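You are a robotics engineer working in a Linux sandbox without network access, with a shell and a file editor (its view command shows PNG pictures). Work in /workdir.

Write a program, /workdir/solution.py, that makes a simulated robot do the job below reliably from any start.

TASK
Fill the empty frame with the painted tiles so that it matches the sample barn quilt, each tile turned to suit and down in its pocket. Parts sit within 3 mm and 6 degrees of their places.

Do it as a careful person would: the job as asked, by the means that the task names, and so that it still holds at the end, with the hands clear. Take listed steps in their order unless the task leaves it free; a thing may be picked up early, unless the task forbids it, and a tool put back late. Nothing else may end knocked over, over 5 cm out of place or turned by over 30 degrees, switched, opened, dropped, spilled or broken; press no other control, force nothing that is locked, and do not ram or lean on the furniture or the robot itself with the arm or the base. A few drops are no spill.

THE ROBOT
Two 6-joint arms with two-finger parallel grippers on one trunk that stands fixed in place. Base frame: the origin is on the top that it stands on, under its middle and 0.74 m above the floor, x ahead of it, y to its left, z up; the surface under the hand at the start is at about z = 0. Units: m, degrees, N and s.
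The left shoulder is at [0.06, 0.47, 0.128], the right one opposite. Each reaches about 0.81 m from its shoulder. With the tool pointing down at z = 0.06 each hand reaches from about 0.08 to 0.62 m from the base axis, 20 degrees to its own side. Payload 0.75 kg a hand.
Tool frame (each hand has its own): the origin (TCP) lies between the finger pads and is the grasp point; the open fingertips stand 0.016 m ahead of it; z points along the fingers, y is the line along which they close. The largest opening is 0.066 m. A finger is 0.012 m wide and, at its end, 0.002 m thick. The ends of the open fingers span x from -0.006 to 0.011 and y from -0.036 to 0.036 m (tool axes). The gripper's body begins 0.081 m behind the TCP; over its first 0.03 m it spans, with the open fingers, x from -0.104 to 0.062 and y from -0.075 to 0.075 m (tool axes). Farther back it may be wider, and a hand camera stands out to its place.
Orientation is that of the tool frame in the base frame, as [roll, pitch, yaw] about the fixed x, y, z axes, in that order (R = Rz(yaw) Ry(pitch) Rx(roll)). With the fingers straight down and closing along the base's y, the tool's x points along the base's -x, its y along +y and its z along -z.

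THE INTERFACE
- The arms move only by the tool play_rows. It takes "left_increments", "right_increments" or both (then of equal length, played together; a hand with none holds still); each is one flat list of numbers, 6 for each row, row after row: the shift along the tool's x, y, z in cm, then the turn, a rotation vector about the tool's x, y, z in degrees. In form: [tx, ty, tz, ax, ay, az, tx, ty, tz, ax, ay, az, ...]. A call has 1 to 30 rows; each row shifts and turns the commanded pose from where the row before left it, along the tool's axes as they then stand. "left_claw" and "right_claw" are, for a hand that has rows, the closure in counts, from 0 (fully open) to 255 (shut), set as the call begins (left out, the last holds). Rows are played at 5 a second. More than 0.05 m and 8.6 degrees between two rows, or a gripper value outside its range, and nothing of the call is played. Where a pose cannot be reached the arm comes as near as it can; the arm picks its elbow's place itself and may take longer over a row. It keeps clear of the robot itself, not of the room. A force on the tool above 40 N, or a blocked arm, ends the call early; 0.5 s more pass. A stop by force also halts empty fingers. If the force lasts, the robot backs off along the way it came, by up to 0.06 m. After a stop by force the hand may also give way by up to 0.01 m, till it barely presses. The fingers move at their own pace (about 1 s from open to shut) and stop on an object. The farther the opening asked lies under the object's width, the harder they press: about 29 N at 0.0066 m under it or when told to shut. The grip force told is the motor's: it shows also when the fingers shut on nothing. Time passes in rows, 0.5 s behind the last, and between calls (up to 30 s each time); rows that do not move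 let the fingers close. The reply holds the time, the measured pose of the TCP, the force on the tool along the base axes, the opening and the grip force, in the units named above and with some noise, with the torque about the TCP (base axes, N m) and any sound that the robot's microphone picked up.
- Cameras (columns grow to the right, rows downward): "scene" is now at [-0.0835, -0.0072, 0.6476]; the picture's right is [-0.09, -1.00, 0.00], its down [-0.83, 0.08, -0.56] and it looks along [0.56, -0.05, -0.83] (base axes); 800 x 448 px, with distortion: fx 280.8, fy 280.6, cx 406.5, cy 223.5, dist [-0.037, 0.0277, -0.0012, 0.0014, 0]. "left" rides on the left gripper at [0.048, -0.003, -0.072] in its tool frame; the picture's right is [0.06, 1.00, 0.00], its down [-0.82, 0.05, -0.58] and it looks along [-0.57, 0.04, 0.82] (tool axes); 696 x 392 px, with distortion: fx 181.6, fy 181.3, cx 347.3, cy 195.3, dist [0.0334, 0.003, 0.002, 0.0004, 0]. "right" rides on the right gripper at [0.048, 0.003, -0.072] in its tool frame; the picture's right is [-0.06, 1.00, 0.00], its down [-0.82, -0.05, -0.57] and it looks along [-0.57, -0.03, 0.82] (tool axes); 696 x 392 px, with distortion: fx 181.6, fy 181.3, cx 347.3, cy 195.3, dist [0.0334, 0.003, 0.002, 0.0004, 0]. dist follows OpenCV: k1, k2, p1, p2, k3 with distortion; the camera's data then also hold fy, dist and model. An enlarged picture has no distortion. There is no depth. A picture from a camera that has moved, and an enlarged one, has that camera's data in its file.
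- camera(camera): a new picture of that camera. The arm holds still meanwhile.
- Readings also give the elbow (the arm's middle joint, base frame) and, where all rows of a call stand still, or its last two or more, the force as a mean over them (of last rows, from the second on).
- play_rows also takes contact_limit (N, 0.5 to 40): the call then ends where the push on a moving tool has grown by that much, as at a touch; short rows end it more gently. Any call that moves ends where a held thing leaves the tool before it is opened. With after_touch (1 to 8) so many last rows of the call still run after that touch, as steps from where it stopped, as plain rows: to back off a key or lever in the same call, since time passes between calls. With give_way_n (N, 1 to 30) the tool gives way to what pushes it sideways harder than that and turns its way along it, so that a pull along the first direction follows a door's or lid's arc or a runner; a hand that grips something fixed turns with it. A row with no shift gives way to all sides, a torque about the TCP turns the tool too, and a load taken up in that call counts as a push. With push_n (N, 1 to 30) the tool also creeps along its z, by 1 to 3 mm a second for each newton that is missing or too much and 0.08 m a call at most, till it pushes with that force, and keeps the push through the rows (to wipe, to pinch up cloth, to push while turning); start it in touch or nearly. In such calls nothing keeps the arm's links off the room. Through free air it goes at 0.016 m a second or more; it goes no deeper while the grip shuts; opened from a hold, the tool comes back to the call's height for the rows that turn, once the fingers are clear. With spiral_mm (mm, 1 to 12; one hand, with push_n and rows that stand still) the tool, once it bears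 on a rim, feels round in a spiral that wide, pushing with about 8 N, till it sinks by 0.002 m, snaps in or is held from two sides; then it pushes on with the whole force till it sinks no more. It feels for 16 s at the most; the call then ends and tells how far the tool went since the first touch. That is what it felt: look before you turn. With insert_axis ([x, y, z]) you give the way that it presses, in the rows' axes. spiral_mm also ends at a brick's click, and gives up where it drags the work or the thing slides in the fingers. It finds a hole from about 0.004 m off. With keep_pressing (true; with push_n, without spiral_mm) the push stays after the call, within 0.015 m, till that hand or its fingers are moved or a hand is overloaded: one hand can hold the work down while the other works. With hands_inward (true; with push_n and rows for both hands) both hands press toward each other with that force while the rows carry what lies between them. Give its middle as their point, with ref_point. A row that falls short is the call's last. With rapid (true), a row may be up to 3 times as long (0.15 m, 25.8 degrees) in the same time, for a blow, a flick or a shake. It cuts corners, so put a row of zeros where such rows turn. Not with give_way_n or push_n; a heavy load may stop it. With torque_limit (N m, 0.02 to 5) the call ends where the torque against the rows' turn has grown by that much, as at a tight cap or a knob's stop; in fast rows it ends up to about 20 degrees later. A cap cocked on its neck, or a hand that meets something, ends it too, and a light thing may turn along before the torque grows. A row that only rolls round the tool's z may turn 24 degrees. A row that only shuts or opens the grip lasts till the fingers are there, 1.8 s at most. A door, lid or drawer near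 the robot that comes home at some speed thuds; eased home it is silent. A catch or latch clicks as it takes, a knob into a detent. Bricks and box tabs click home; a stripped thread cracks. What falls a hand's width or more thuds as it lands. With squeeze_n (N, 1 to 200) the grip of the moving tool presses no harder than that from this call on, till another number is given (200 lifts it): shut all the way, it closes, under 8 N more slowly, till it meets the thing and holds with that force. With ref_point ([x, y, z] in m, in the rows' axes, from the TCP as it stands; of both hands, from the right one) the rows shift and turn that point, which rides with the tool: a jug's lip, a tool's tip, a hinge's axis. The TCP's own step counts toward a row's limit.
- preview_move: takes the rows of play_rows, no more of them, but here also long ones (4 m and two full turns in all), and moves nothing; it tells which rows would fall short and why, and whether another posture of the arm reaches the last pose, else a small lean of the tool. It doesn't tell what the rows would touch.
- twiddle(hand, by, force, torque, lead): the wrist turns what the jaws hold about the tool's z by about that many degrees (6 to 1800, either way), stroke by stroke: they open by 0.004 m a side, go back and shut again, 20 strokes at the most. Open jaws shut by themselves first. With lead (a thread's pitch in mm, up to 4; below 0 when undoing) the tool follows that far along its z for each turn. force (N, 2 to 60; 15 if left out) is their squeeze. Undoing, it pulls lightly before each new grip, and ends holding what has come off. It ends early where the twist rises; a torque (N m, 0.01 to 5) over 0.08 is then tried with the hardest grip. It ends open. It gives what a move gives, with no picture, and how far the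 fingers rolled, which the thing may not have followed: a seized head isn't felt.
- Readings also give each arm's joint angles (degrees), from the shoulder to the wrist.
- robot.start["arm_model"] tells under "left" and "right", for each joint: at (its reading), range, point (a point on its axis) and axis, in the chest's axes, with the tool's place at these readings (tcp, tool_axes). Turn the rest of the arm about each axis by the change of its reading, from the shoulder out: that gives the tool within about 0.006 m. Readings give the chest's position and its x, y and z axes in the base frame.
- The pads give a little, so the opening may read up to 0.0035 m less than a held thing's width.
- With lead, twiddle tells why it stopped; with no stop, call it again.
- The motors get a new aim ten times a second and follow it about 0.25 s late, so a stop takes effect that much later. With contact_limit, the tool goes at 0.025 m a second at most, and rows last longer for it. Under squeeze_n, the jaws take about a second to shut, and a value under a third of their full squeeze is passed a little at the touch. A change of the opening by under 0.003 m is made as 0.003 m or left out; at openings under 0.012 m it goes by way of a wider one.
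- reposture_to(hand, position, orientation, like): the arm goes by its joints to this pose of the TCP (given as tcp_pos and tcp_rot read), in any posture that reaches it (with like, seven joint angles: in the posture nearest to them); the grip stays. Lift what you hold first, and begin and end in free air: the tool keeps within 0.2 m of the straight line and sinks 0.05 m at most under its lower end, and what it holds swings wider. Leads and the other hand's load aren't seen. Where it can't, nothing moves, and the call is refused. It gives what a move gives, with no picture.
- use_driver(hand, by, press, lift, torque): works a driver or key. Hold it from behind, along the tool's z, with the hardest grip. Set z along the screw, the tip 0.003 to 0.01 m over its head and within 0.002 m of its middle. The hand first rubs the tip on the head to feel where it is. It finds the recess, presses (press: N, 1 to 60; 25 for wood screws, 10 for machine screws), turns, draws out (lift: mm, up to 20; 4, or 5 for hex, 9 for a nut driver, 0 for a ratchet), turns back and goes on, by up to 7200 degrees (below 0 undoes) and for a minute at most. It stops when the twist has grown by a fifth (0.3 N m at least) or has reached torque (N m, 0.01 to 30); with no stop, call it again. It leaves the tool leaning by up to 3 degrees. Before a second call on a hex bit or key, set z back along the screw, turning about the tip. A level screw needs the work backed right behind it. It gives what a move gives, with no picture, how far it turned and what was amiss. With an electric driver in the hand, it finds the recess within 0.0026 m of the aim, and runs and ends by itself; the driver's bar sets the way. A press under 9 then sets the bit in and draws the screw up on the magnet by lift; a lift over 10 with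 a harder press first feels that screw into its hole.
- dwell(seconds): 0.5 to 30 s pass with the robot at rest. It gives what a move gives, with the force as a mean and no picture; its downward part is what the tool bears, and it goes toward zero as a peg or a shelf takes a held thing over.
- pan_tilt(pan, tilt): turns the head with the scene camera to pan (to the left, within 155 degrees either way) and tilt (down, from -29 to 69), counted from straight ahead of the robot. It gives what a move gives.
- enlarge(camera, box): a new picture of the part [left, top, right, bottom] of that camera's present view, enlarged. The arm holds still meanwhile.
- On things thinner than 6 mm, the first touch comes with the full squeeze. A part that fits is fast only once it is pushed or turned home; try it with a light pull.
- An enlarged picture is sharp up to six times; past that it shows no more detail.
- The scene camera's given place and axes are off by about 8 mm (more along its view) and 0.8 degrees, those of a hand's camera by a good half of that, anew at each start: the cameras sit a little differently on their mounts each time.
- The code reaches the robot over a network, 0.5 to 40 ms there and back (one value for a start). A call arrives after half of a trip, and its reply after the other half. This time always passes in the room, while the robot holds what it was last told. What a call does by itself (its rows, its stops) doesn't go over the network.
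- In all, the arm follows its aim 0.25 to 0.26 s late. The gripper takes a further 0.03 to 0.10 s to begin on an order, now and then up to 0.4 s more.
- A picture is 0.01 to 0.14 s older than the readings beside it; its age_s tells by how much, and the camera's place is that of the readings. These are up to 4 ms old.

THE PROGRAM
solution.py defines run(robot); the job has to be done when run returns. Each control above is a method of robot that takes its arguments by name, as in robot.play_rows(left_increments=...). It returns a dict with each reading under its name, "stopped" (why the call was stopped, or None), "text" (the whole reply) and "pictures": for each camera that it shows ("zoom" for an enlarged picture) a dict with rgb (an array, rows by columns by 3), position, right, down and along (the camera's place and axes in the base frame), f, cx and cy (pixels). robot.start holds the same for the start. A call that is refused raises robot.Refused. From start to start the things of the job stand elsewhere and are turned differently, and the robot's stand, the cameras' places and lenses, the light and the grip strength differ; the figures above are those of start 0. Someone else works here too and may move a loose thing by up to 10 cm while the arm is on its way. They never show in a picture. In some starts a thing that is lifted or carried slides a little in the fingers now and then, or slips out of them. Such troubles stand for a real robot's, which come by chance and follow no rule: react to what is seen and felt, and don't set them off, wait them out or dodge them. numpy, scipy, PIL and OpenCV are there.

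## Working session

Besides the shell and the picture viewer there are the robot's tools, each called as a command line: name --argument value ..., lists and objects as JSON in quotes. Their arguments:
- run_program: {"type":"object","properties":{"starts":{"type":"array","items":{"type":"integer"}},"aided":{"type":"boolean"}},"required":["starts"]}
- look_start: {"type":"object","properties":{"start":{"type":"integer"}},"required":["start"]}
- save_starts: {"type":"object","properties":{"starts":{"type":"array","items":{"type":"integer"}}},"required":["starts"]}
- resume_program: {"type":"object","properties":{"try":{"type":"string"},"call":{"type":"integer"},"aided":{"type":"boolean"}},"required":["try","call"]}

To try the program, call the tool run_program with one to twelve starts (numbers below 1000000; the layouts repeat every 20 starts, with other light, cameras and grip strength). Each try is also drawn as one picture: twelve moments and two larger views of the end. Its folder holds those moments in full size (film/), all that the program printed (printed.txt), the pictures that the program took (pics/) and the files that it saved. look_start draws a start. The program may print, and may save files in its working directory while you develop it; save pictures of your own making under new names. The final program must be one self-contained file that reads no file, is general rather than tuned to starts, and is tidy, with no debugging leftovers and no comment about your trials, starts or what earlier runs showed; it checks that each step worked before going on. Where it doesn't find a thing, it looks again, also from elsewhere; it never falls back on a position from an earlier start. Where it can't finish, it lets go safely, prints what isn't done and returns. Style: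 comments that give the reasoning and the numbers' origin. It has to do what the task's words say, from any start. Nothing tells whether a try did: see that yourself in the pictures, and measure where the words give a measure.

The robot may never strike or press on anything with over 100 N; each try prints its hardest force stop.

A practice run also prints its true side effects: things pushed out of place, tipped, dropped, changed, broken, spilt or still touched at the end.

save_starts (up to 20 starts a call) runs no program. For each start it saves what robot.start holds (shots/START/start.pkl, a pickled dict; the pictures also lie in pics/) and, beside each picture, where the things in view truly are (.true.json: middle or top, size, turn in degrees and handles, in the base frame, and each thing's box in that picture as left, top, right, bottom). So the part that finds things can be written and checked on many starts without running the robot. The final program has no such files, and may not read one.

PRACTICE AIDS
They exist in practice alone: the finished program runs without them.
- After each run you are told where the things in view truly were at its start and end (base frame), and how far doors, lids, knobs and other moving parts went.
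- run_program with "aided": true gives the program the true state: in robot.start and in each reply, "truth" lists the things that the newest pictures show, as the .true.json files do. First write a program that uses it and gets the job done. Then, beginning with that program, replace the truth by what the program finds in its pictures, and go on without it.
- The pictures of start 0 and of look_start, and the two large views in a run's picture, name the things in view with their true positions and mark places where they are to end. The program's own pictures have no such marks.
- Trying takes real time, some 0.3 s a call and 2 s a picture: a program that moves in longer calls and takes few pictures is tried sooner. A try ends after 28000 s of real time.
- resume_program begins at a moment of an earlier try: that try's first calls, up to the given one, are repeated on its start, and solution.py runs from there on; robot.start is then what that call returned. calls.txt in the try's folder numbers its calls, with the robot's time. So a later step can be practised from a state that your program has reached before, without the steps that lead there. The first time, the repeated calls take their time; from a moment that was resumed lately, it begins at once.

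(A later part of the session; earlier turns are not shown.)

View /workdir/tmp/a.png

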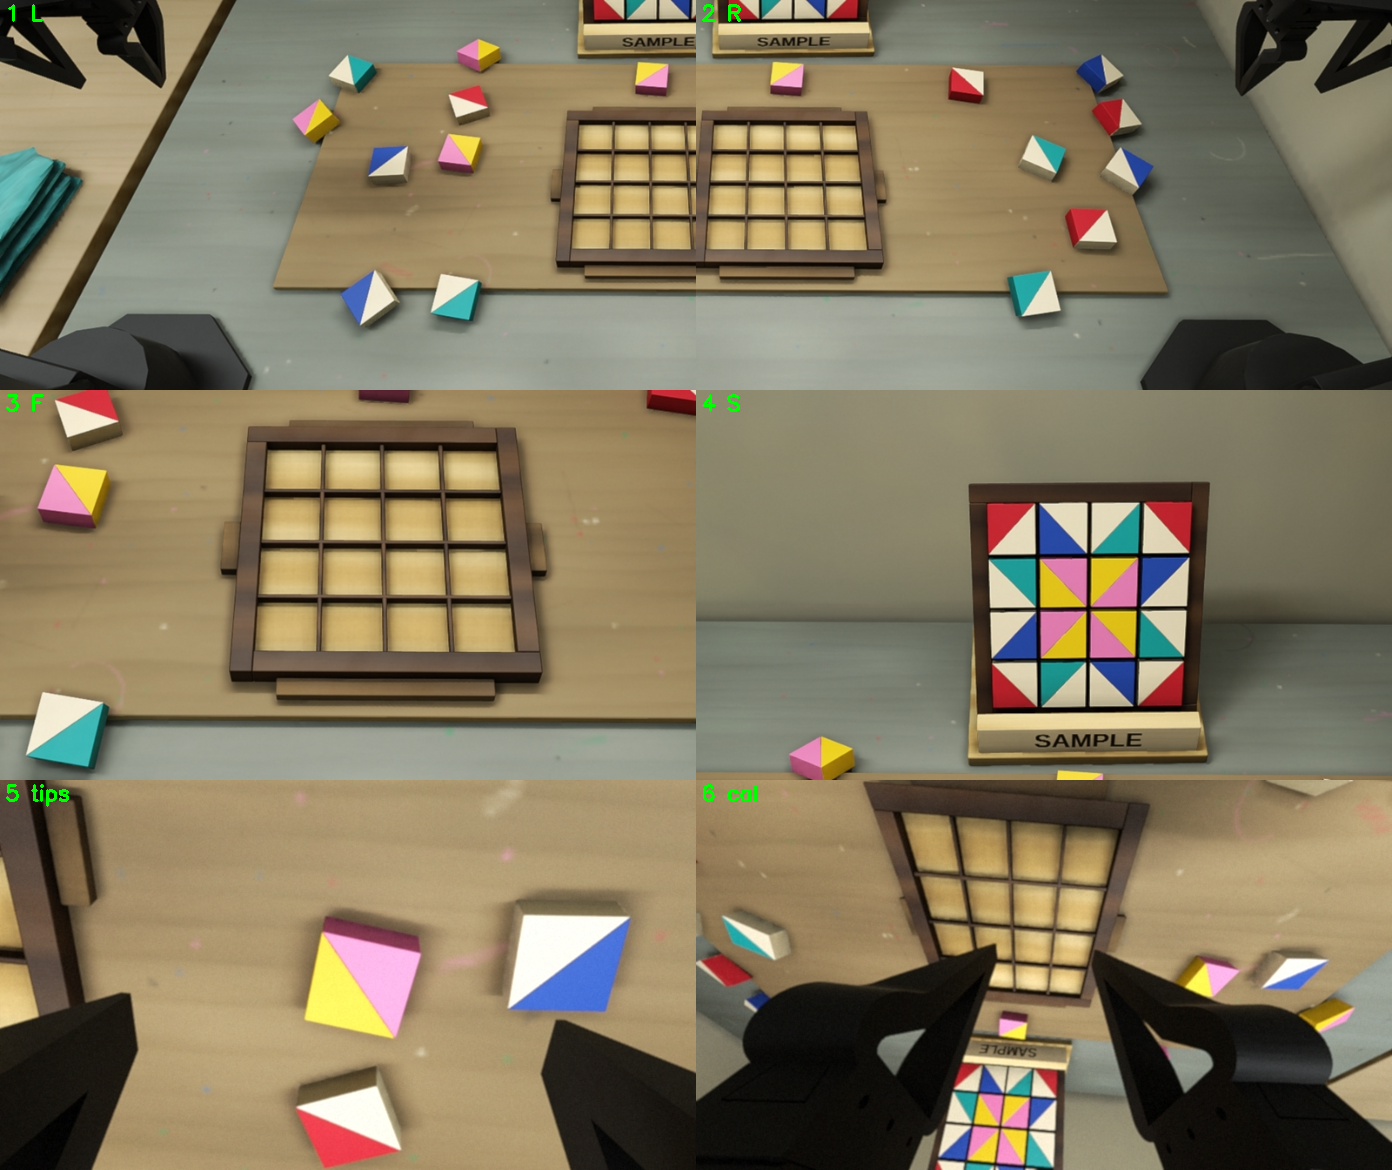

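```bash
cd /workdir; ls; ls tmp runs; cat solution.py; cat tmp/base.py
```

```text
pics
runs
shots
solution.py
src
start0
tmp
runs:
002_start1
003_start0
004_start0
005_start0
006_start0
007_start0
007_start10
007_start13
007_start16
007_start17
007_start3
007_start7
007_start9

tmp:
a.png
b.png
base.py
cal0.pkl
cal0.py
cal1.py
cams.py
col.py
fing.py
geo0.py
hy.py
hy2.py
m0.png
m1.png
m2.png
m3.png
m4.png
mont.py
ov.py
plot.py
show.py
import numpy as np, pickle
from scipy.spatial.transform import Rotation as Rot
LOG=[]
def R_of(rpy): return Rot.from_euler('xyz',rpy,degrees=True).as_matrix()
def rv(v): return Rot.from_rotvec(v).as_matrix()
def down(yaw,lean=0): return Rot.from_euler('z',yaw,degrees=True).as_matrix()@np.diag([-1.,1,-1])@rv([0,np.radians(lean),0])
J=[0,1,3,4,5,6]
class Kin:
    def __init__(s,start,n):
        m=start['arm_model'][n]; c=np.array(start['chest position'])
        s.q0=np.radians(np.array(m['at'])[J]); s.P=np.array(m['point'])[J]+c; s.A=np.array(m['axis'])[J]; s.A/=np.linalg.norm(s.A,axis=1)[:,None]
        s.p0=np.array(start[n+'_tcp_pos']); s.R0=R_of(start[n+'_tcp_rot'])
    def fk(s,q,jac=False):
        R=np.eye(3);t=np.zeros(3);A=[];P=[]
        for i in range(6):
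            A.append(R@s.A[i]);P.append(R@s.P[i]+t)
            Ri=rv(s.A[i]*(q[i]-s.q0[i])); t=t+R@(s.P[i]-Ri@s.P[i]); R=R@Ri
        p=R@s.p0+t; R=R@s.R0
        if not jac: return p,R
        A=np.array(A);P=np.array(P)
        return p,R,np.vstack([np.cross(A,p-P).T,A.T])
    def ik(s,p,R,q):
        q=np.array(q,float)
        for _ in range(30):
            a,b,Jm=s.fk(q,True)
            e=np.r_[p-a,Rot.from_matrix(R@b.T).as_rotvec()]
            if np.abs(e).max()<1e-7: break
            d=np.linalg.solve(Jm.T@Jm+1e-6*np.eye(6),Jm.T@e); q+=d*min(1,0.4/np.abs(d).max())
        return q
class Arm:
    def __init__(s,robot,name):
        s.robot=robot; s.n=name; s.read(robot.start); s.cp=s.p.copy(); s.cR=s.R.copy(); s.k=Kin(robot.start,name)
    def read(s,r):
        s.p=np.array(r[s.n+'_tcp_pos']); s.R=R_of(r[s.n+'_tcp_rot']); s.r=r; s.q=np.radians(np.array(r[s.n+'_joint angles'])[J])
    def go(s,p,R,step=0.03,turn=8,claw=None,hold=1,tag='',quiet=False,**kw):
        p=np.array(p,float)
        w=Rot.from_matrix(s.cR.T@R).as_rotvec()
        n=int(max(1,np.ceil(np.linalg.norm(p-s.cp)/step),np.ceil(np.degrees(np.linalg.norm(w))/turn)))
        rows=[];Rc=s.cR.copy();d=(p-s.cp)/n
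        for i in range(n):
            rows+=list(Rc.T@d*100)+list(np.degrees(w/n)); Rc=Rc@rv(w/n)
        rows+=[0.]*6*hold
        a={s.n+'_increments':[float(x) for x in rows]}
        if claw is not None: a[s.n+'_claw']=claw
        r=s.robot.play_rows(**a,**kw); s.cp=p; s.cR=R; s.read(r)
        r['cmd']=(s.n,p,R); r['tag']=tag; LOG.append(r)
        if not quiet: print(s.n,tag,'t',r['time_s'],'cmd',p.round(4),'err mm',np.round((s.p-p)*1000,1),'rot',np.round(np.degrees(Rot.from_matrix(s.R@R.T).as_rotvec()),1),r['stopped'],'F',r[s.n+'_contact_force'],'gap',r[s.n+'_finger_gap'],r[s.n+'_finger_force'])
        return r
    def pic(s,tag='',box=None):
        r=s.robot.camera(camera=s.n) if box is None else s.robot.enlarge(camera=s.n,box=box)
        r['tag']=tag; r['cam']=s.n; LOG.append(r); return r
def save(robot): pickle.dump((robot.start,LOG),open('log.pkl','wb'))
import time
def run(robot):
    t0=time.time()
    L=Arm(robot,'left');A=Arm(robot,'right')
    L.go([0.27,0.42,0.26],down(0),quiet=True); A.go([0.27,-0.42,0.26],down(0),quiet=True)
    robot.pan_tilt(pan=0,tilt=54)
    r=robot.camera(camera='scene'); r['tag']='scene'; LOG.append(r); s=r['pictures']['scene']
    def box(P):
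        v=np.array(P)-s['position']; u=s['cx']+s['f']*(v@s['right'])/(v@s['along']); w=s['cy']+s['f']*(v@s['down'])/(v@s['along'])
        return [int(max(0,u.min())),int(max(0,w.min())),int(min(800,u.max())),int(min(448,w.max()))]
    for tag,(x0,x1,y0,y1,z1) in dict(L=(.1,.62,-.04,.56,.03),R=(.1,.62,-.56,.04,.03),F=(.16,.46,-.2,.2,.03),S=(.52,.72,-.2,.2,.25)).items():
        r=robot.enlarge(camera='scene',box=box([(x,y,z) for x in (x0,x1) for y in (y0,y1) for z in (0,z1)])); r['tag']=tag; LOG.append(r)
    t1=time.time()
    for a in (L,A):
        y=0.2 if a is L else -0.2
        a.go([0.3,y,0.2],down(0),quiet=True); a.pic('tips',[255,105,445,212])
        a.go([0.3,y*0.1,0.13],down(0),quiet=True,claw=46); a.pic('cal',[0,0,696,392]); a.pic('cal',[150,20,545,242])
        a.go([0.33,y*1.3,0.09],down(30),quiet=True);  a.pic('tiles',[150,20,545,242])
        a.go([0.27,y*2.1,0.26],down(0),quiet=True)
    print('real',t1-t0,time.time()-t1)
    save(robot)
import numpy as np, pickle
from scipy.spatial.transform import Rotation as Rot
LOG=[]
def R_of(rpy): return Rot.from_euler('xyz',rpy,degrees=True).as_matrix()
def rv(v): return Rot.from_rotvec(v).as_matrix()
def down(yaw,lean=0): return Rot.from_euler('z',yaw,degrees=True).as_matrix()@np.diag([-1.,1,-1])@rv([0,np.radians(lean),0])
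J=[0,1,3,4,5,6]
class Kin:
    def __init__(s,start,n):
        m=start['arm_model'][n]; c=np.array(start['chest position'])
        s.q0=np.radians(np.array(m['at'])[J]); s.P=np.array(m['point'])[J]+c; s.A=np.array(m['axis'])[J]; s.A/=np.linalg.norm(s.A,axis=1)[:,None]
        s.p0=np.array(start[n+'_tcp_pos']); s.R0=R_of(start[n+'_tcp_rot'])
    def fk(s,q,jac=False):
        R=np.eye(3);t=np.zeros(3);A=[];P=[]
        for i in range(6):
            A.append(R@s.A[i]);P.append(R@s.P[i]+t)
            Ri=rv(s.A[i]*(q[i]-s.q0[i])); t=t+R@(s.P[i]-Ri@s.P[i]); R=R@Ri
        p=R@s.p0+t; R=R@s.R0
        if not jac: return p,R
        A=np.array(A);P=np.array(P)
        return p,R,np.vstack([np.cross(A,p-P).T,A.T])
    def ik(s,p,R,q):
        q=np.array(q,float)
        for _ in range(30):
            a,b,Jm=s.fk(q,True)
            e=np.r_[p-a,Rot.from_matrix(R@b.T).as_rotvec()]
            if np.abs(e).max()<1e-7: break
            d=np.linalg.solve(Jm.T@Jm+1e-6*np.eye(6),Jm.T@e); q+=d*min(1,0.4/np.abs(d).max())
        return q
class Arm:
    def __init__(s,robot,name):
        s.robot=robot; s.n=name; s.read(robot.start); s.cp=s.p.copy(); s.cR=s.R.copy(); s.k=Kin(robot.start,name)
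    def read(s,r):
        s.p=np.array(r[s.n+'_tcp_pos']); s.R=R_of(r[s.n+'_tcp_rot']); s.r=r; s.q=np.radians(np.array(r[s.n+'_joint angles'])[J])
    def go(s,p,R,step=0.03,turn=8,claw=None,hold=1,tag='',quiet=False,**kw):
        p=np.array(p,float)
        w=Rot.from_matrix(s.cR.T@R).as_rotvec()
        n=int(max(1,np.ceil(np.linalg.norm(p-s.cp)/step),np.ceil(np.degrees(np.linalg.norm(w))/turn)))
        rows=[];Rc=s.cR.copy();d=(p-s.cp)/n
        for i in range(n):
            rows+=list(Rc.T@d*100)+list(np.degrees(w/n)); Rc=Rc@rv(w/n)
        rows+=[0.]*6*hold
        a={s.n+'_increments':[float(x) for x in rows]}
        if claw is not None: a[s.n+'_claw']=claw
        r=s.robot.play_rows(**a,**kw); s.cp=p; s.cR=R; s.read(r)
        r['cmd']=(s.n,p,R); r['tag']=tag; LOG.append(r)
        if not quiet: print(s.n,tag,'t',r['time_s'],'cmd',p.round(4),'err mm',np.round((s.p-p)*1000,1),'rot',np.round(np.degrees(Rot.from_matrix(s.R@R.T).as_rotvec()),1),r['stopped'],'F',r[s.n+'_contact_force'],'gap',r[s.n+'_finger_gap'],r[s.n+'_finger_force'])
        return r
    def pic(s,tag='',box=None):
        r=s.robot.camera(camera=s.n) if box is None else s.robot.enlarge(camera=s.n,box=box)
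        r['tag']=tag; r['cam']=s.n; LOG.append(r); return r
def save(robot): pickle.dump((robot.start,LOG),open('log.pkl','wb'))
```

```bash
cd /workdir; cat tmp/cal0.py; cat tmp/cal1.py; cat tmp/fing.py; cat tmp/show.py; cat tmp/plot.py
```

```text
import sys; sys.path.insert(0,'tmp')
from base import *
import cv2
from scipy.optimize import least_squares
np.set_printoptions(precision=2,suppress=True,linewidth=200)
def pose(R,t):
    T=np.eye(4);T[:3,:3]=R;T[:3,3]=t;return T
def campose(p):
    u,_,v=np.linalg.svd(np.column_stack([p['right'],p['down'],p['along']])); return pose(u@v,p['position'])
def proj(p,X):
    x=X[:,0]/X[:,2];y=X[:,1]/X[:,2]
    if 'dist' in p:
        k1,k2,p1,p2,k3=p['dist'];r=x*x+y*y;s=1+r*(k1+r*(k2+r*k3))
        x,y=x*s+2*p1*x*y+p2*(r+2*x*x),y*s+p1*(r+2*y*y)+2*p2*x*y
    return np.column_stack([p['f']*x+p['cx'],p.get('fy',p['f'])*y+p['cy']])
def app(T,X): return X@T[:3,:3].T+T[:3,3]
def ex(v): return pose(rv(v[3:]),v[:3])
PITCH=0.044
def edges(g):
    # g: half pocket, divider top, rim top, rim inner half, rim outer half, foot ; floor z=0
    h,zd,zr,ri,ro,zf=g; P=[];D=[];O=[];K=[]
    for i in range(4):
        for j in range(4):
            c=np.array([(i-1.5)*PITCH,(j-1.5)*PITCH,0])
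            for n in np.array([[1,0,0],[-1,0,0],[0,1,0],[0,-1,0.]]):
                d=np.array([-n[1],n[0],0]); rim=c@n>0.06
                for s in (-.012,-.006,0,.006,.012):
                    b=c+n*((ri-1.5*PITCH) if rim else h)+d*s
                    P+=[b,b+[0,0,zr if rim else zd]];D+=[d,d];O+=[-n,-n];K+=[0,1]
    for n in np.array([[1,0,0],[-1,0,0],[0,1,0],[0,-1,0.]]):
        d=np.array([-n[1],n[0],0])
        for s in (-.098,-.09,-.082,.082,.09,.098)+((-.07,-.06,-.05,-.04,.04,.05,.06,.07) if n[1] else ()):
            b=n*ro+d*s; P+=[b+[0,0,zf],b+[0,0,zr]];D+=[d,d];O+=[n,n];K+=[0,1]
    return map(np.array,(P,D,O,K))
def measure(p,T,g,reach):
    P,D,O,K=edges(g); eye=np.linalg.inv(T)[:3,3]
    facing=((eye-P)*O).sum(1)>0; ok=facing==(K==0)
    X=app(T,P); ok&=X[:,2]>0.02
    uv=proj(p,X); t=proj(p,app(T,P+D*1e-3))-uv; t/=np.linalg.norm(t,axis=1)[:,None]; n=t[:,::-1]*[1,-1]
    n*=np.sign(((proj(p,app(T,P+O*1e-3))-uv)*n).sum(1))[:,None]
    H,W=p['rgb'].shape[:2]; ok&=(uv[:,0]>8)&(uv[:,0]<W-8)&(uv[:,1]>8)&(uv[:,1]<H-8)
    if 'lum' not in p:
        p['lum']=cv2.GaussianBlur(p['rgb'][...,:2].mean(2).astype(np.float32),(0,0),0.6)
        c=p['rgb'].astype(np.float32); dark=((c.max(2)<70)&(c[...,0]<1.3*c[...,1]+2)).astype(np.uint8)
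        p['mask']=cv2.dilate(cv2.morphologyEx(dark,cv2.MORPH_OPEN,np.ones((7,7))),np.ones((13,13)))
    I=np.where(ok)[0]; I=I[p['mask'][uv[I,1].astype(int),uv[I,0].astype(int)]==0]
    if len(I)==0: return I,uv[I],n[I]
    s=np.arange(-reach-1,reach+1.01,.25); G=uv[I,None]+n[I,None]*s[:,None]
    pr=sum(cv2.remap(p['lum'],(G+t[I,None]*k).astype(np.float32),None,cv2.INTER_CUBIC) for k in (-1,0,1))/3
    gr=pr[:,4:]-pr[:,:-4]; s=s[2:-2]; k=gr[:,1:-1].argmax(1)+1; a=np.arange(len(I))
    y0,y1,y2=gr[a,k-1],gr[a,k],gr[a,k+1]; off=s[k]+.25*np.clip((y0-y2)/(2*(y0-2*y1+y2)-1e-6),-1,1)
    good=(y1>12)&(k>1)&(k<len(s)-2)
    I=I[good]; return I,uv[I]+n[I]*off[good,None],n[I]
def fit(p,T,g,reaches):
    P=list(edges(g))[0]
    for reach in reaches:
        I,m,n=measure(p,T,g,reach)
        r=least_squares(lambda v:np.r_[((proj(p,app(T@ex(v),P[I]))-m)*n).sum(1),v/np.array([.02]*3+[.1]*3)],np.zeros(6),loss='cauchy',f_scale=reach/4,x_scale=[.001]*3+[.01]*3)
        T=T@ex(r.x)
    return T,len(I),np.median(np.abs(r.fun))
if __name__=='__main__':
    S,L=pickle.load(open('runs/004_start0/log.pkl','rb'))
    F=pose(np.eye(3),[0.311,-0.073,0.014]); g=np.array([.0205,.0063,.01,.0865,.1013,-.005])
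    V=[]; L=L+[r for r in pickle.load(open('runs/006_start0/log.pkl','rb'))[1] if 'cmd' in r or r['tag'] in('geo','geoz')]
    for r in L:
        if 'cmd' in r: last=r
        else:
            for k_ in last: r.setdefault(k_,last[k_])
        if 'cam' in r and r['tag']!='finger':
            p=list(r['pictures'].values())[0]; T0=np.linalg.inv(campose(p))@F; z=p['f']/180
            best=max((fit(p,T0@ex(np.r_[dx,dy,0,0,0,0]),g,np.array([8,6,4,3,2])*z**.7) for dx,dy in ((0,0),(.01,0),(-.01,0),(0,.01),(0,-.01))),key=lambda a:a[1]/(a[2]+.3))
            if 'dist' not in p: W=[v for v in V if 'dist' in v[1]][-1] if r['tag']!='claw' else [v for v in V if v[0]['tag']=='yaw'][0]; best=fit(p,T0@np.linalg.inv(W[3])@W[2],g,[8,6,4,3,2])
            V.append([r,p,best[0],T0])
    U=[v for v in V if v[0]['tag'] in('yawz','yaw','geo','geoz') and abs(v[0]['right_joint angles'][6]+121)>3]
    for it in range(3):
        M=[measure(p,T,g,3) for r,p,T,_ in U]
        def res(x):
            P=list(edges(x[:6]))[0]
            return np.concatenate([((proj(p,app(T@ex(x[7+6*i:13+6*i]),P[I]))-m)*n).sum(1)+x[6] for i,((r,p,T,_),(I,m,n)) in enumerate(zip(U,M))]+[x[7:]*10,(x[:6]-g)*10])
        o=least_squares(res,np.r_[g,0,np.zeros(6*len(U))],loss='cauchy',f_scale=.4,x_scale='jac',max_nfev=12)
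        g=o.x[:6]; print(g*1000,o.x[6],np.median(abs(o.fun)))
        for i,u in enumerate(U): u[2]=u[2]@ex(o.x[7+6*i:13+6*i])
    out=[]
    for r,p,T,_ in V:
        T,n,e=fit(p,T,g,[3,2,2]); C=F@np.linalg.inv(T); C0=campose(p); n_=r['cam']
        tool=pose(R_of(r[n_+'_tcp_rot']),r[n_+'_tcp_pos']); Dl=C@np.linalg.inv(C0)
        out.append((n_,r['tag'],tool,C,C0,r[n_+'_joint angles']))
        if r['tag'] in('claw','geo','geoz'): print(n_,r['tag'],n,round(e,2),'tcp',tool[:3,3]*100,'dcam',(C-C0)[:3,3]*1000,'dtcp',((Dl@tool)-tool)[:3,3]*1000,'rot',np.degrees(Rot.from_matrix(Dl[:3,:3]).as_rotvec()))
    pickle.dump(out,open('tmp/cal0.pkl','wb'))
import sys; sys.path.insert(0,'tmp')
from cal0 import *
S,L=pickle.load(open('runs/004_start0/log.pkl','rb'))
O=pickle.load(open('tmp/cal0.pkl','rb'))
k=Kin(S,'right')
O=[o for o in O if o[0]=='right']
O=[o for o in O if abs(o[5][6]+121)>3]
Q=[k.ik(o[2][:3,3],o[2][:3,:3],np.radians(np.array(o[5])[J])) for o in O]
def model(x,q,o):
    p,R,Jm=k.fk(q,True)
    lever=Jm[2]  # vertical speed per joint = lever of gravity
    dq=np.r_[0,x[6:10],0]+np.r_[0,x[16]*lever[1],x[17]*lever[2],x[18]*lever[3],x[18]*lever[4],0]
    p2,R2=k.fk(q+dq)
    mount=np.linalg.inv(pose(R,p))@o[4]
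    return ex(x[:6])@pose(R2,p2)@ex(x[10:16])@mount
sig=np.r_[[.01]*3,[.02,.02,.05],[.05]*4,[.005]*3,[.01,.01,.05],[.05]*3,.05]
def res(x,use):
    out=[]
    for q,o,u in zip(Q,O,use):
        C=model(x,q,o); out+=list(u*np.r_[((o[3][:3,3]-[.311,-.073,.014])*(1+x[19])+[.311,-.073,.014]-C[:3,3])/.0003,Rot.from_matrix(o[3][:3,:3]@C[:3,:3].T).as_rotvec()/.002])
    return np.r_[out,x/sig]
use=[o[1] in('hyst','yaw','pos','geo') for o in O]
r=least_squares(res,np.zeros(20),args=(use,),x_scale=sig,loss='soft_l1'); x=r.x
print('base',x[:3]*1000,np.degrees(x[3:6]),'dq',np.degrees(x[6:10]),'mount',x[10:13]*1000,np.degrees(x[13:16]),'sag',np.degrees(x[16:19]),'pitch',44*(1+x[19]))
e=res(x,[1]*len(O))[:-20].reshape(-1,6)*np.r_[[.3]*3,[.115]*3]
for i,(o,a) in enumerate(zip(O,e)):
    if o[1] not in('hyst','yawz'): print(o[1],o[2][:3,3]*100,a)
print(e[:30].std(0))
import sys; sys.path.insert(0,'tmp')
from cal0 import *
S,L=pickle.load(open('runs/004_start0/log.pkl','rb'))
Z=[]
for r in L:
    if 'cmd' in r: last=r
    elif r['tag']=='claw' or r is L[-1]: Z.append((r['cam'],r['pictures']['zoom'],last))
def ray(p,last,n,uv):
    Rc=R_of(last[n+'_tcp_rot']).T@campose(p)[:3,:3]
    return Rc@np.array([(uv[0]-p['cx'])/p['f'],(uv[1]-p['cy'])/p['f'],1])
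# hand-picked points: A near-inner tip, A2 near-outer tip, B far-inner tip, then points on near-outer, near-inner, far-inner edges
pts=[{-1:dict(A=(109,167),A2=(99,167),B=(125,231),no=(0,205),fi=(83,389),ni=(20,330)),1:dict(A=(608,131),A2=(618,130),B=(597,197),no=(695,165),fi=(695,385))},
     {-1:dict(A=(209,160),A2=(199,160),B=(220,226),no=(0,272),fi=(196,389)),1:dict(A=(504,138),A2=(514,137),B=(499,204),no=(695,199),fi=(570,389))},
     {-1:dict(no=(76,318)),1:dict(no=(695,272))}]
gaps=[.0661,.0389,0]
def model(x,s,gap):
    c=x[:3]; w,t0,sx,sy,bx,by=x[3:9]
    A=np.array([w/2,s*gap/2,.016]);B=np.array([-w/2,s*gap/2,.016]);A2=A+[0,s*t0,0]
    return c,dict(A=A,B=B,A2=A2),dict(no=(A2,np.array([sx,s*sy,-1])),fi=(B,np.array([bx,s*by,-1])))
def res(x):
    o=[]
    for i in range(3):
        for s in (-1,1):
            c,Pp,Ln=model(x,s,gaps[i])
            for k,uv in pts[i][s].items():
                d=ray(Z[i][1],Z[i][2],'right',uv); d/=np.linalg.norm(d)
                if k in Pp: v=Pp[k]-c; o+=list(np.cross(v/np.linalg.norm(v),d)*745)
                elif k in Ln: nn=np.cross(Ln[k][0]-c,Ln[k][1]); o.append(nn@d/np.linalg.norm(nn)*745)
    return np.array(o)
o=least_squares(res,[.048,.003,-.072,.012,.002,.1,.3,-.1,0],x_scale='jac'); print(o.x[:5]*1000,o.x[5:],o.fun)
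# the whole finger in wide pictures, brightened
ims=[]
for f in ['011_right','015_right']:
    a=cv2.imread(f'runs/003_start0/pics/{f}.png'); ims.append((255*(a/255)**.5).astype(np.uint8))
a=cv2.imread('runs/004_start0/pics/215_left.png'); ims.append((255*(a/255)**.5).astype(np.uint8))
a=cv2.imread('runs/004_start0/pics/217_left.png'); ims.append((255*(a/255)**.5).astype(np.uint8))
from plot import grid; grid(ims,2,'tmp/a.png')
import sys,pickle,cv2,numpy as np; sys.path.insert(0,'tmp')
from plot import grid
S,L=pickle.load(open(sys.argv[1]+'/log.pkl','rb'))
P=[(r['tag'],list(r['pictures'].values())[0]) for r in L if r['pictures']]
idx=[int(a) for a in sys.argv[3].split(',')]
ims=[]
for i in idx:
    im=cv2.resize(P[i][1]['rgb'][...,::-1].copy(),(696,390)); cv2.putText(im,f'{i} {P[i][0]}',(5,20),0,.7,(0,255,0),2); ims.append(im)
grid(ims,2,sys.argv[2]); print([(i,p[0]) for i,p in enumerate(P)])
import cv2,numpy as np
def scat(series,title='',W=480,H=380,lim=None):
    im=np.full((H,W,3),255,np.uint8)
    X=np.concatenate([s[0] for s in series]);Y=np.concatenate([s[1] for s in series])
    x0,x1,y0,y1=lim or (X.min(),X.max(),Y.min(),Y.max())
    dx=(x1-x0)*.05+1e-9;dy=(y1-y0)*.05+1e-9;x0-=dx;x1+=dx;y0-=dy;y1+=dy
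    P=lambda x,y:(int((x-x0)/(x1-x0)*W),int(H-(y-y0)/(y1-y0)*H))
    def ticks(a,b):
        s=10**np.floor(np.log10((b-a)/4)); s*= 5 if (b-a)/s>20 else 2 if (b-a)/s>8 else 1
        return np.arange(np.ceil(a/s)*s,b,s)
    for t in ticks(x0,x1): cv2.line(im,P(t,y0),P(t,y1),(220,220,220) if abs(t)>1e-9 else (120,120,120)); cv2.putText(im,'%g'%round(t,4),(P(t,y0)[0],H-3),0,.4,(0,0,0))
    for t in ticks(y0,y1): cv2.line(im,P(x0,t),P(x1,t),(220,220,220) if abs(t)>1e-9 else (120,120,120)); cv2.putText(im,'%g'%round(t,4),(2,P(x0,t)[1]),0,.4,(0,0,0))
    for s,c in zip(series,[(200,0,0),(0,0,220),(0,150,0),(0,150,200),(150,0,150),(0,0,0)]*3):
        for x,y in zip(*s): cv2.circle(im,P(x,y),2,c,-1)
    cv2.putText(im,title,(40,15),0,.5,(0,0,0)); cv2.rectangle(im,(0,0),(W-1,H-1),(0,0,0)); return im
def grid(ims,n,path):
    ims=list(ims)
    while len(ims)%n: ims.append(np.zeros_like(ims[0]))
    cv2.imwrite(path,np.vstack([np.hstack(ims[i:i+n]) for i in range(0,len(ims),n)]))
```

```bash
cd /workdir; ls src; python tmp/show.py runs/007_start3 tmp/a.png 0,1,2,3,4,5; python tmp/show.py runs/007_start3 tmp/b.png 6,7,8,9,11,12; cat shots/3/pics/*scene.true.json | head -60
```

```text
[(0, 'scene'), (1, 'L'), (2, 'R'), (3, 'F'), (4, 'S'), (5, 'tips'), (6, 'cal'), (7, 'cal'), (8, 'tiles'), (9, 'tips'), (10, 'cal'), (11, 'cal'), (12, 'tiles')]
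[(0, 'scene'), (1, 'L'), (2, 'R'), (3, 'F'), (4, 'S'), (5, 'tips'), (6, 'cal'), (7, 'cal'), (8, 'tiles'), (9, 'tips'), (10, 'cal'), (11, 'cal'), (12, 'tiles')]
{"time_s": 0.0, "things": [{"name": "pink and yellow tile", "centre": [0.443, 0.206, 0.018], "size": [0.04, 0.04, 0.018], "yaw": -78.0, "tilt": 0, "foot_top_z": [0.009, 0.027], "box": [283, 159, 302, 176]}, {"name": "pink and yellow tile", "centre": [0.498, -0.006, 0.018], "size": [0.04, 0.04, 0.018], "yaw": 15.0, "tilt": 0, "foot_top_z": [0.009, 0.027], "box": [354, 133, 373, 150]}, {"name": "pink and yellow tile", "centre": [0.468, -0.194, 0.018], "size": [0.04, 0.04, 0.018], "yaw": 167.0, "tilt": 0, "foot_top_z": [0.009, 0.027], "box": [420, 133, 435, 148]}, {"name": "pink and yellow tile", "centre": [0.377, 0.183, 0.018], "size": [0.04, 0.04, 0.018], "yaw": 172.0, "tilt": 0, "foot_top_z": [0.009, 0.027], "box": [291, 177, 310, 193]}, {"name": "teal and cream tile", "centre": [0.353, 0.341, 0.015], "size": [0.04, 0.04, 0.018], "yaw": 36.0, "tilt": 13, "foot_top_z": [0.0, 0.03], "box": [231, 192, 253, 214]}, {"name": "teal and cream tile", "centre": [0.27, 0.169, 0.018], "size": [0.04, 0.04, 0.018], "yaw": -162.0, "tilt": 0, "foot_top_z": [0.009, 0.027], "box": [296, 207, 318, 229]}, {"name": "teal and cream tile", "centre": [0.196, -0.299, 0.018], "size": [0.04, 0.04, 0.018], "yaw": -51.0, "tilt": 0, "foot_top_z": [0.009, 0.027], "box": [480, 201, 503, 223]}, {"name": "teal and cream tile", "centre": [0.37, -0.307, 0.018], "size": [0.04, 0.04, 0.018], "yaw": 13.0, "tilt": 0, "foot_top_z": [0.009, 0.027], "box": [464, 151, 484, 169]}, {"name": "blue and cream tile", "centre": [0.375, -0.231, 0.018], "size": [0.04, 0.04, 0.018], "yaw": -96.0, "tilt": 0, "foot_top_z": [0.009, 0.027], "box": [439, 154, 456, 170]},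 {"name": "blue and cream tile", "centre": [0.177, 0.173, 0.014], "size": [0.04, 0.04, 0.018], "yaw": 99.0, "tilt": 15, "foot_top_z": [0.0, 0.029], "box": [296, 241, 318, 263]}, {"name": "blue and cream tile", "centre": [0.5, -0.462, 0.018], "size": [0.04, 0.04, 0.018], "yaw": 152.0, "tilt": 0, "foot_top_z": [0.009, 0.027], "box": [501, 112, 516, 128]}, {"name": "blue and cream tile", "centre": [0.31, 0.065, 0.018], "size": [0.04, 0.04, 0.018], "yaw": 96.0, "tilt": 0, "foot_top_z": [0.009, 0.027], "box": [336, 188, 355, 208]}, {"name": "red and cream tile", "centre": [0.426, 0.333, 0.016], "size": [0.04, 0.04, 0.018], "yaw": -118.0, "tilt": 17, "foot_top_z": [0.0, 0.033], "box": [236, 172, 257, 189]}, {"name": "red and cream tile", "centre": [0.309, -0.218, 0.018], "size": [0.04, 0.04, 0.018], "yaw": 135.0, "tilt": 0, "foot_top_z": [0.009, 0.027], "box": [439, 172, 460, 192]}, {"name": "red and cream tile", "centre": [0.516, -0.274, 0.017], "size": [0.04, 0.04, 0.018], "yaw": 157.0, "tilt": 20, "foot_top_z": [0.0, 0.034], "box": [442, 119, 456, 131]}, {"name": "red and cream tile", "centre": [0.511, -0.358, 0.018], "size": [0.04, 0.04, 0.018], "yaw": 42.0, "tilt": 0, "foot_top_z": [0.009, 0.027], "box": [467, 114, 485, 131]}]}
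```

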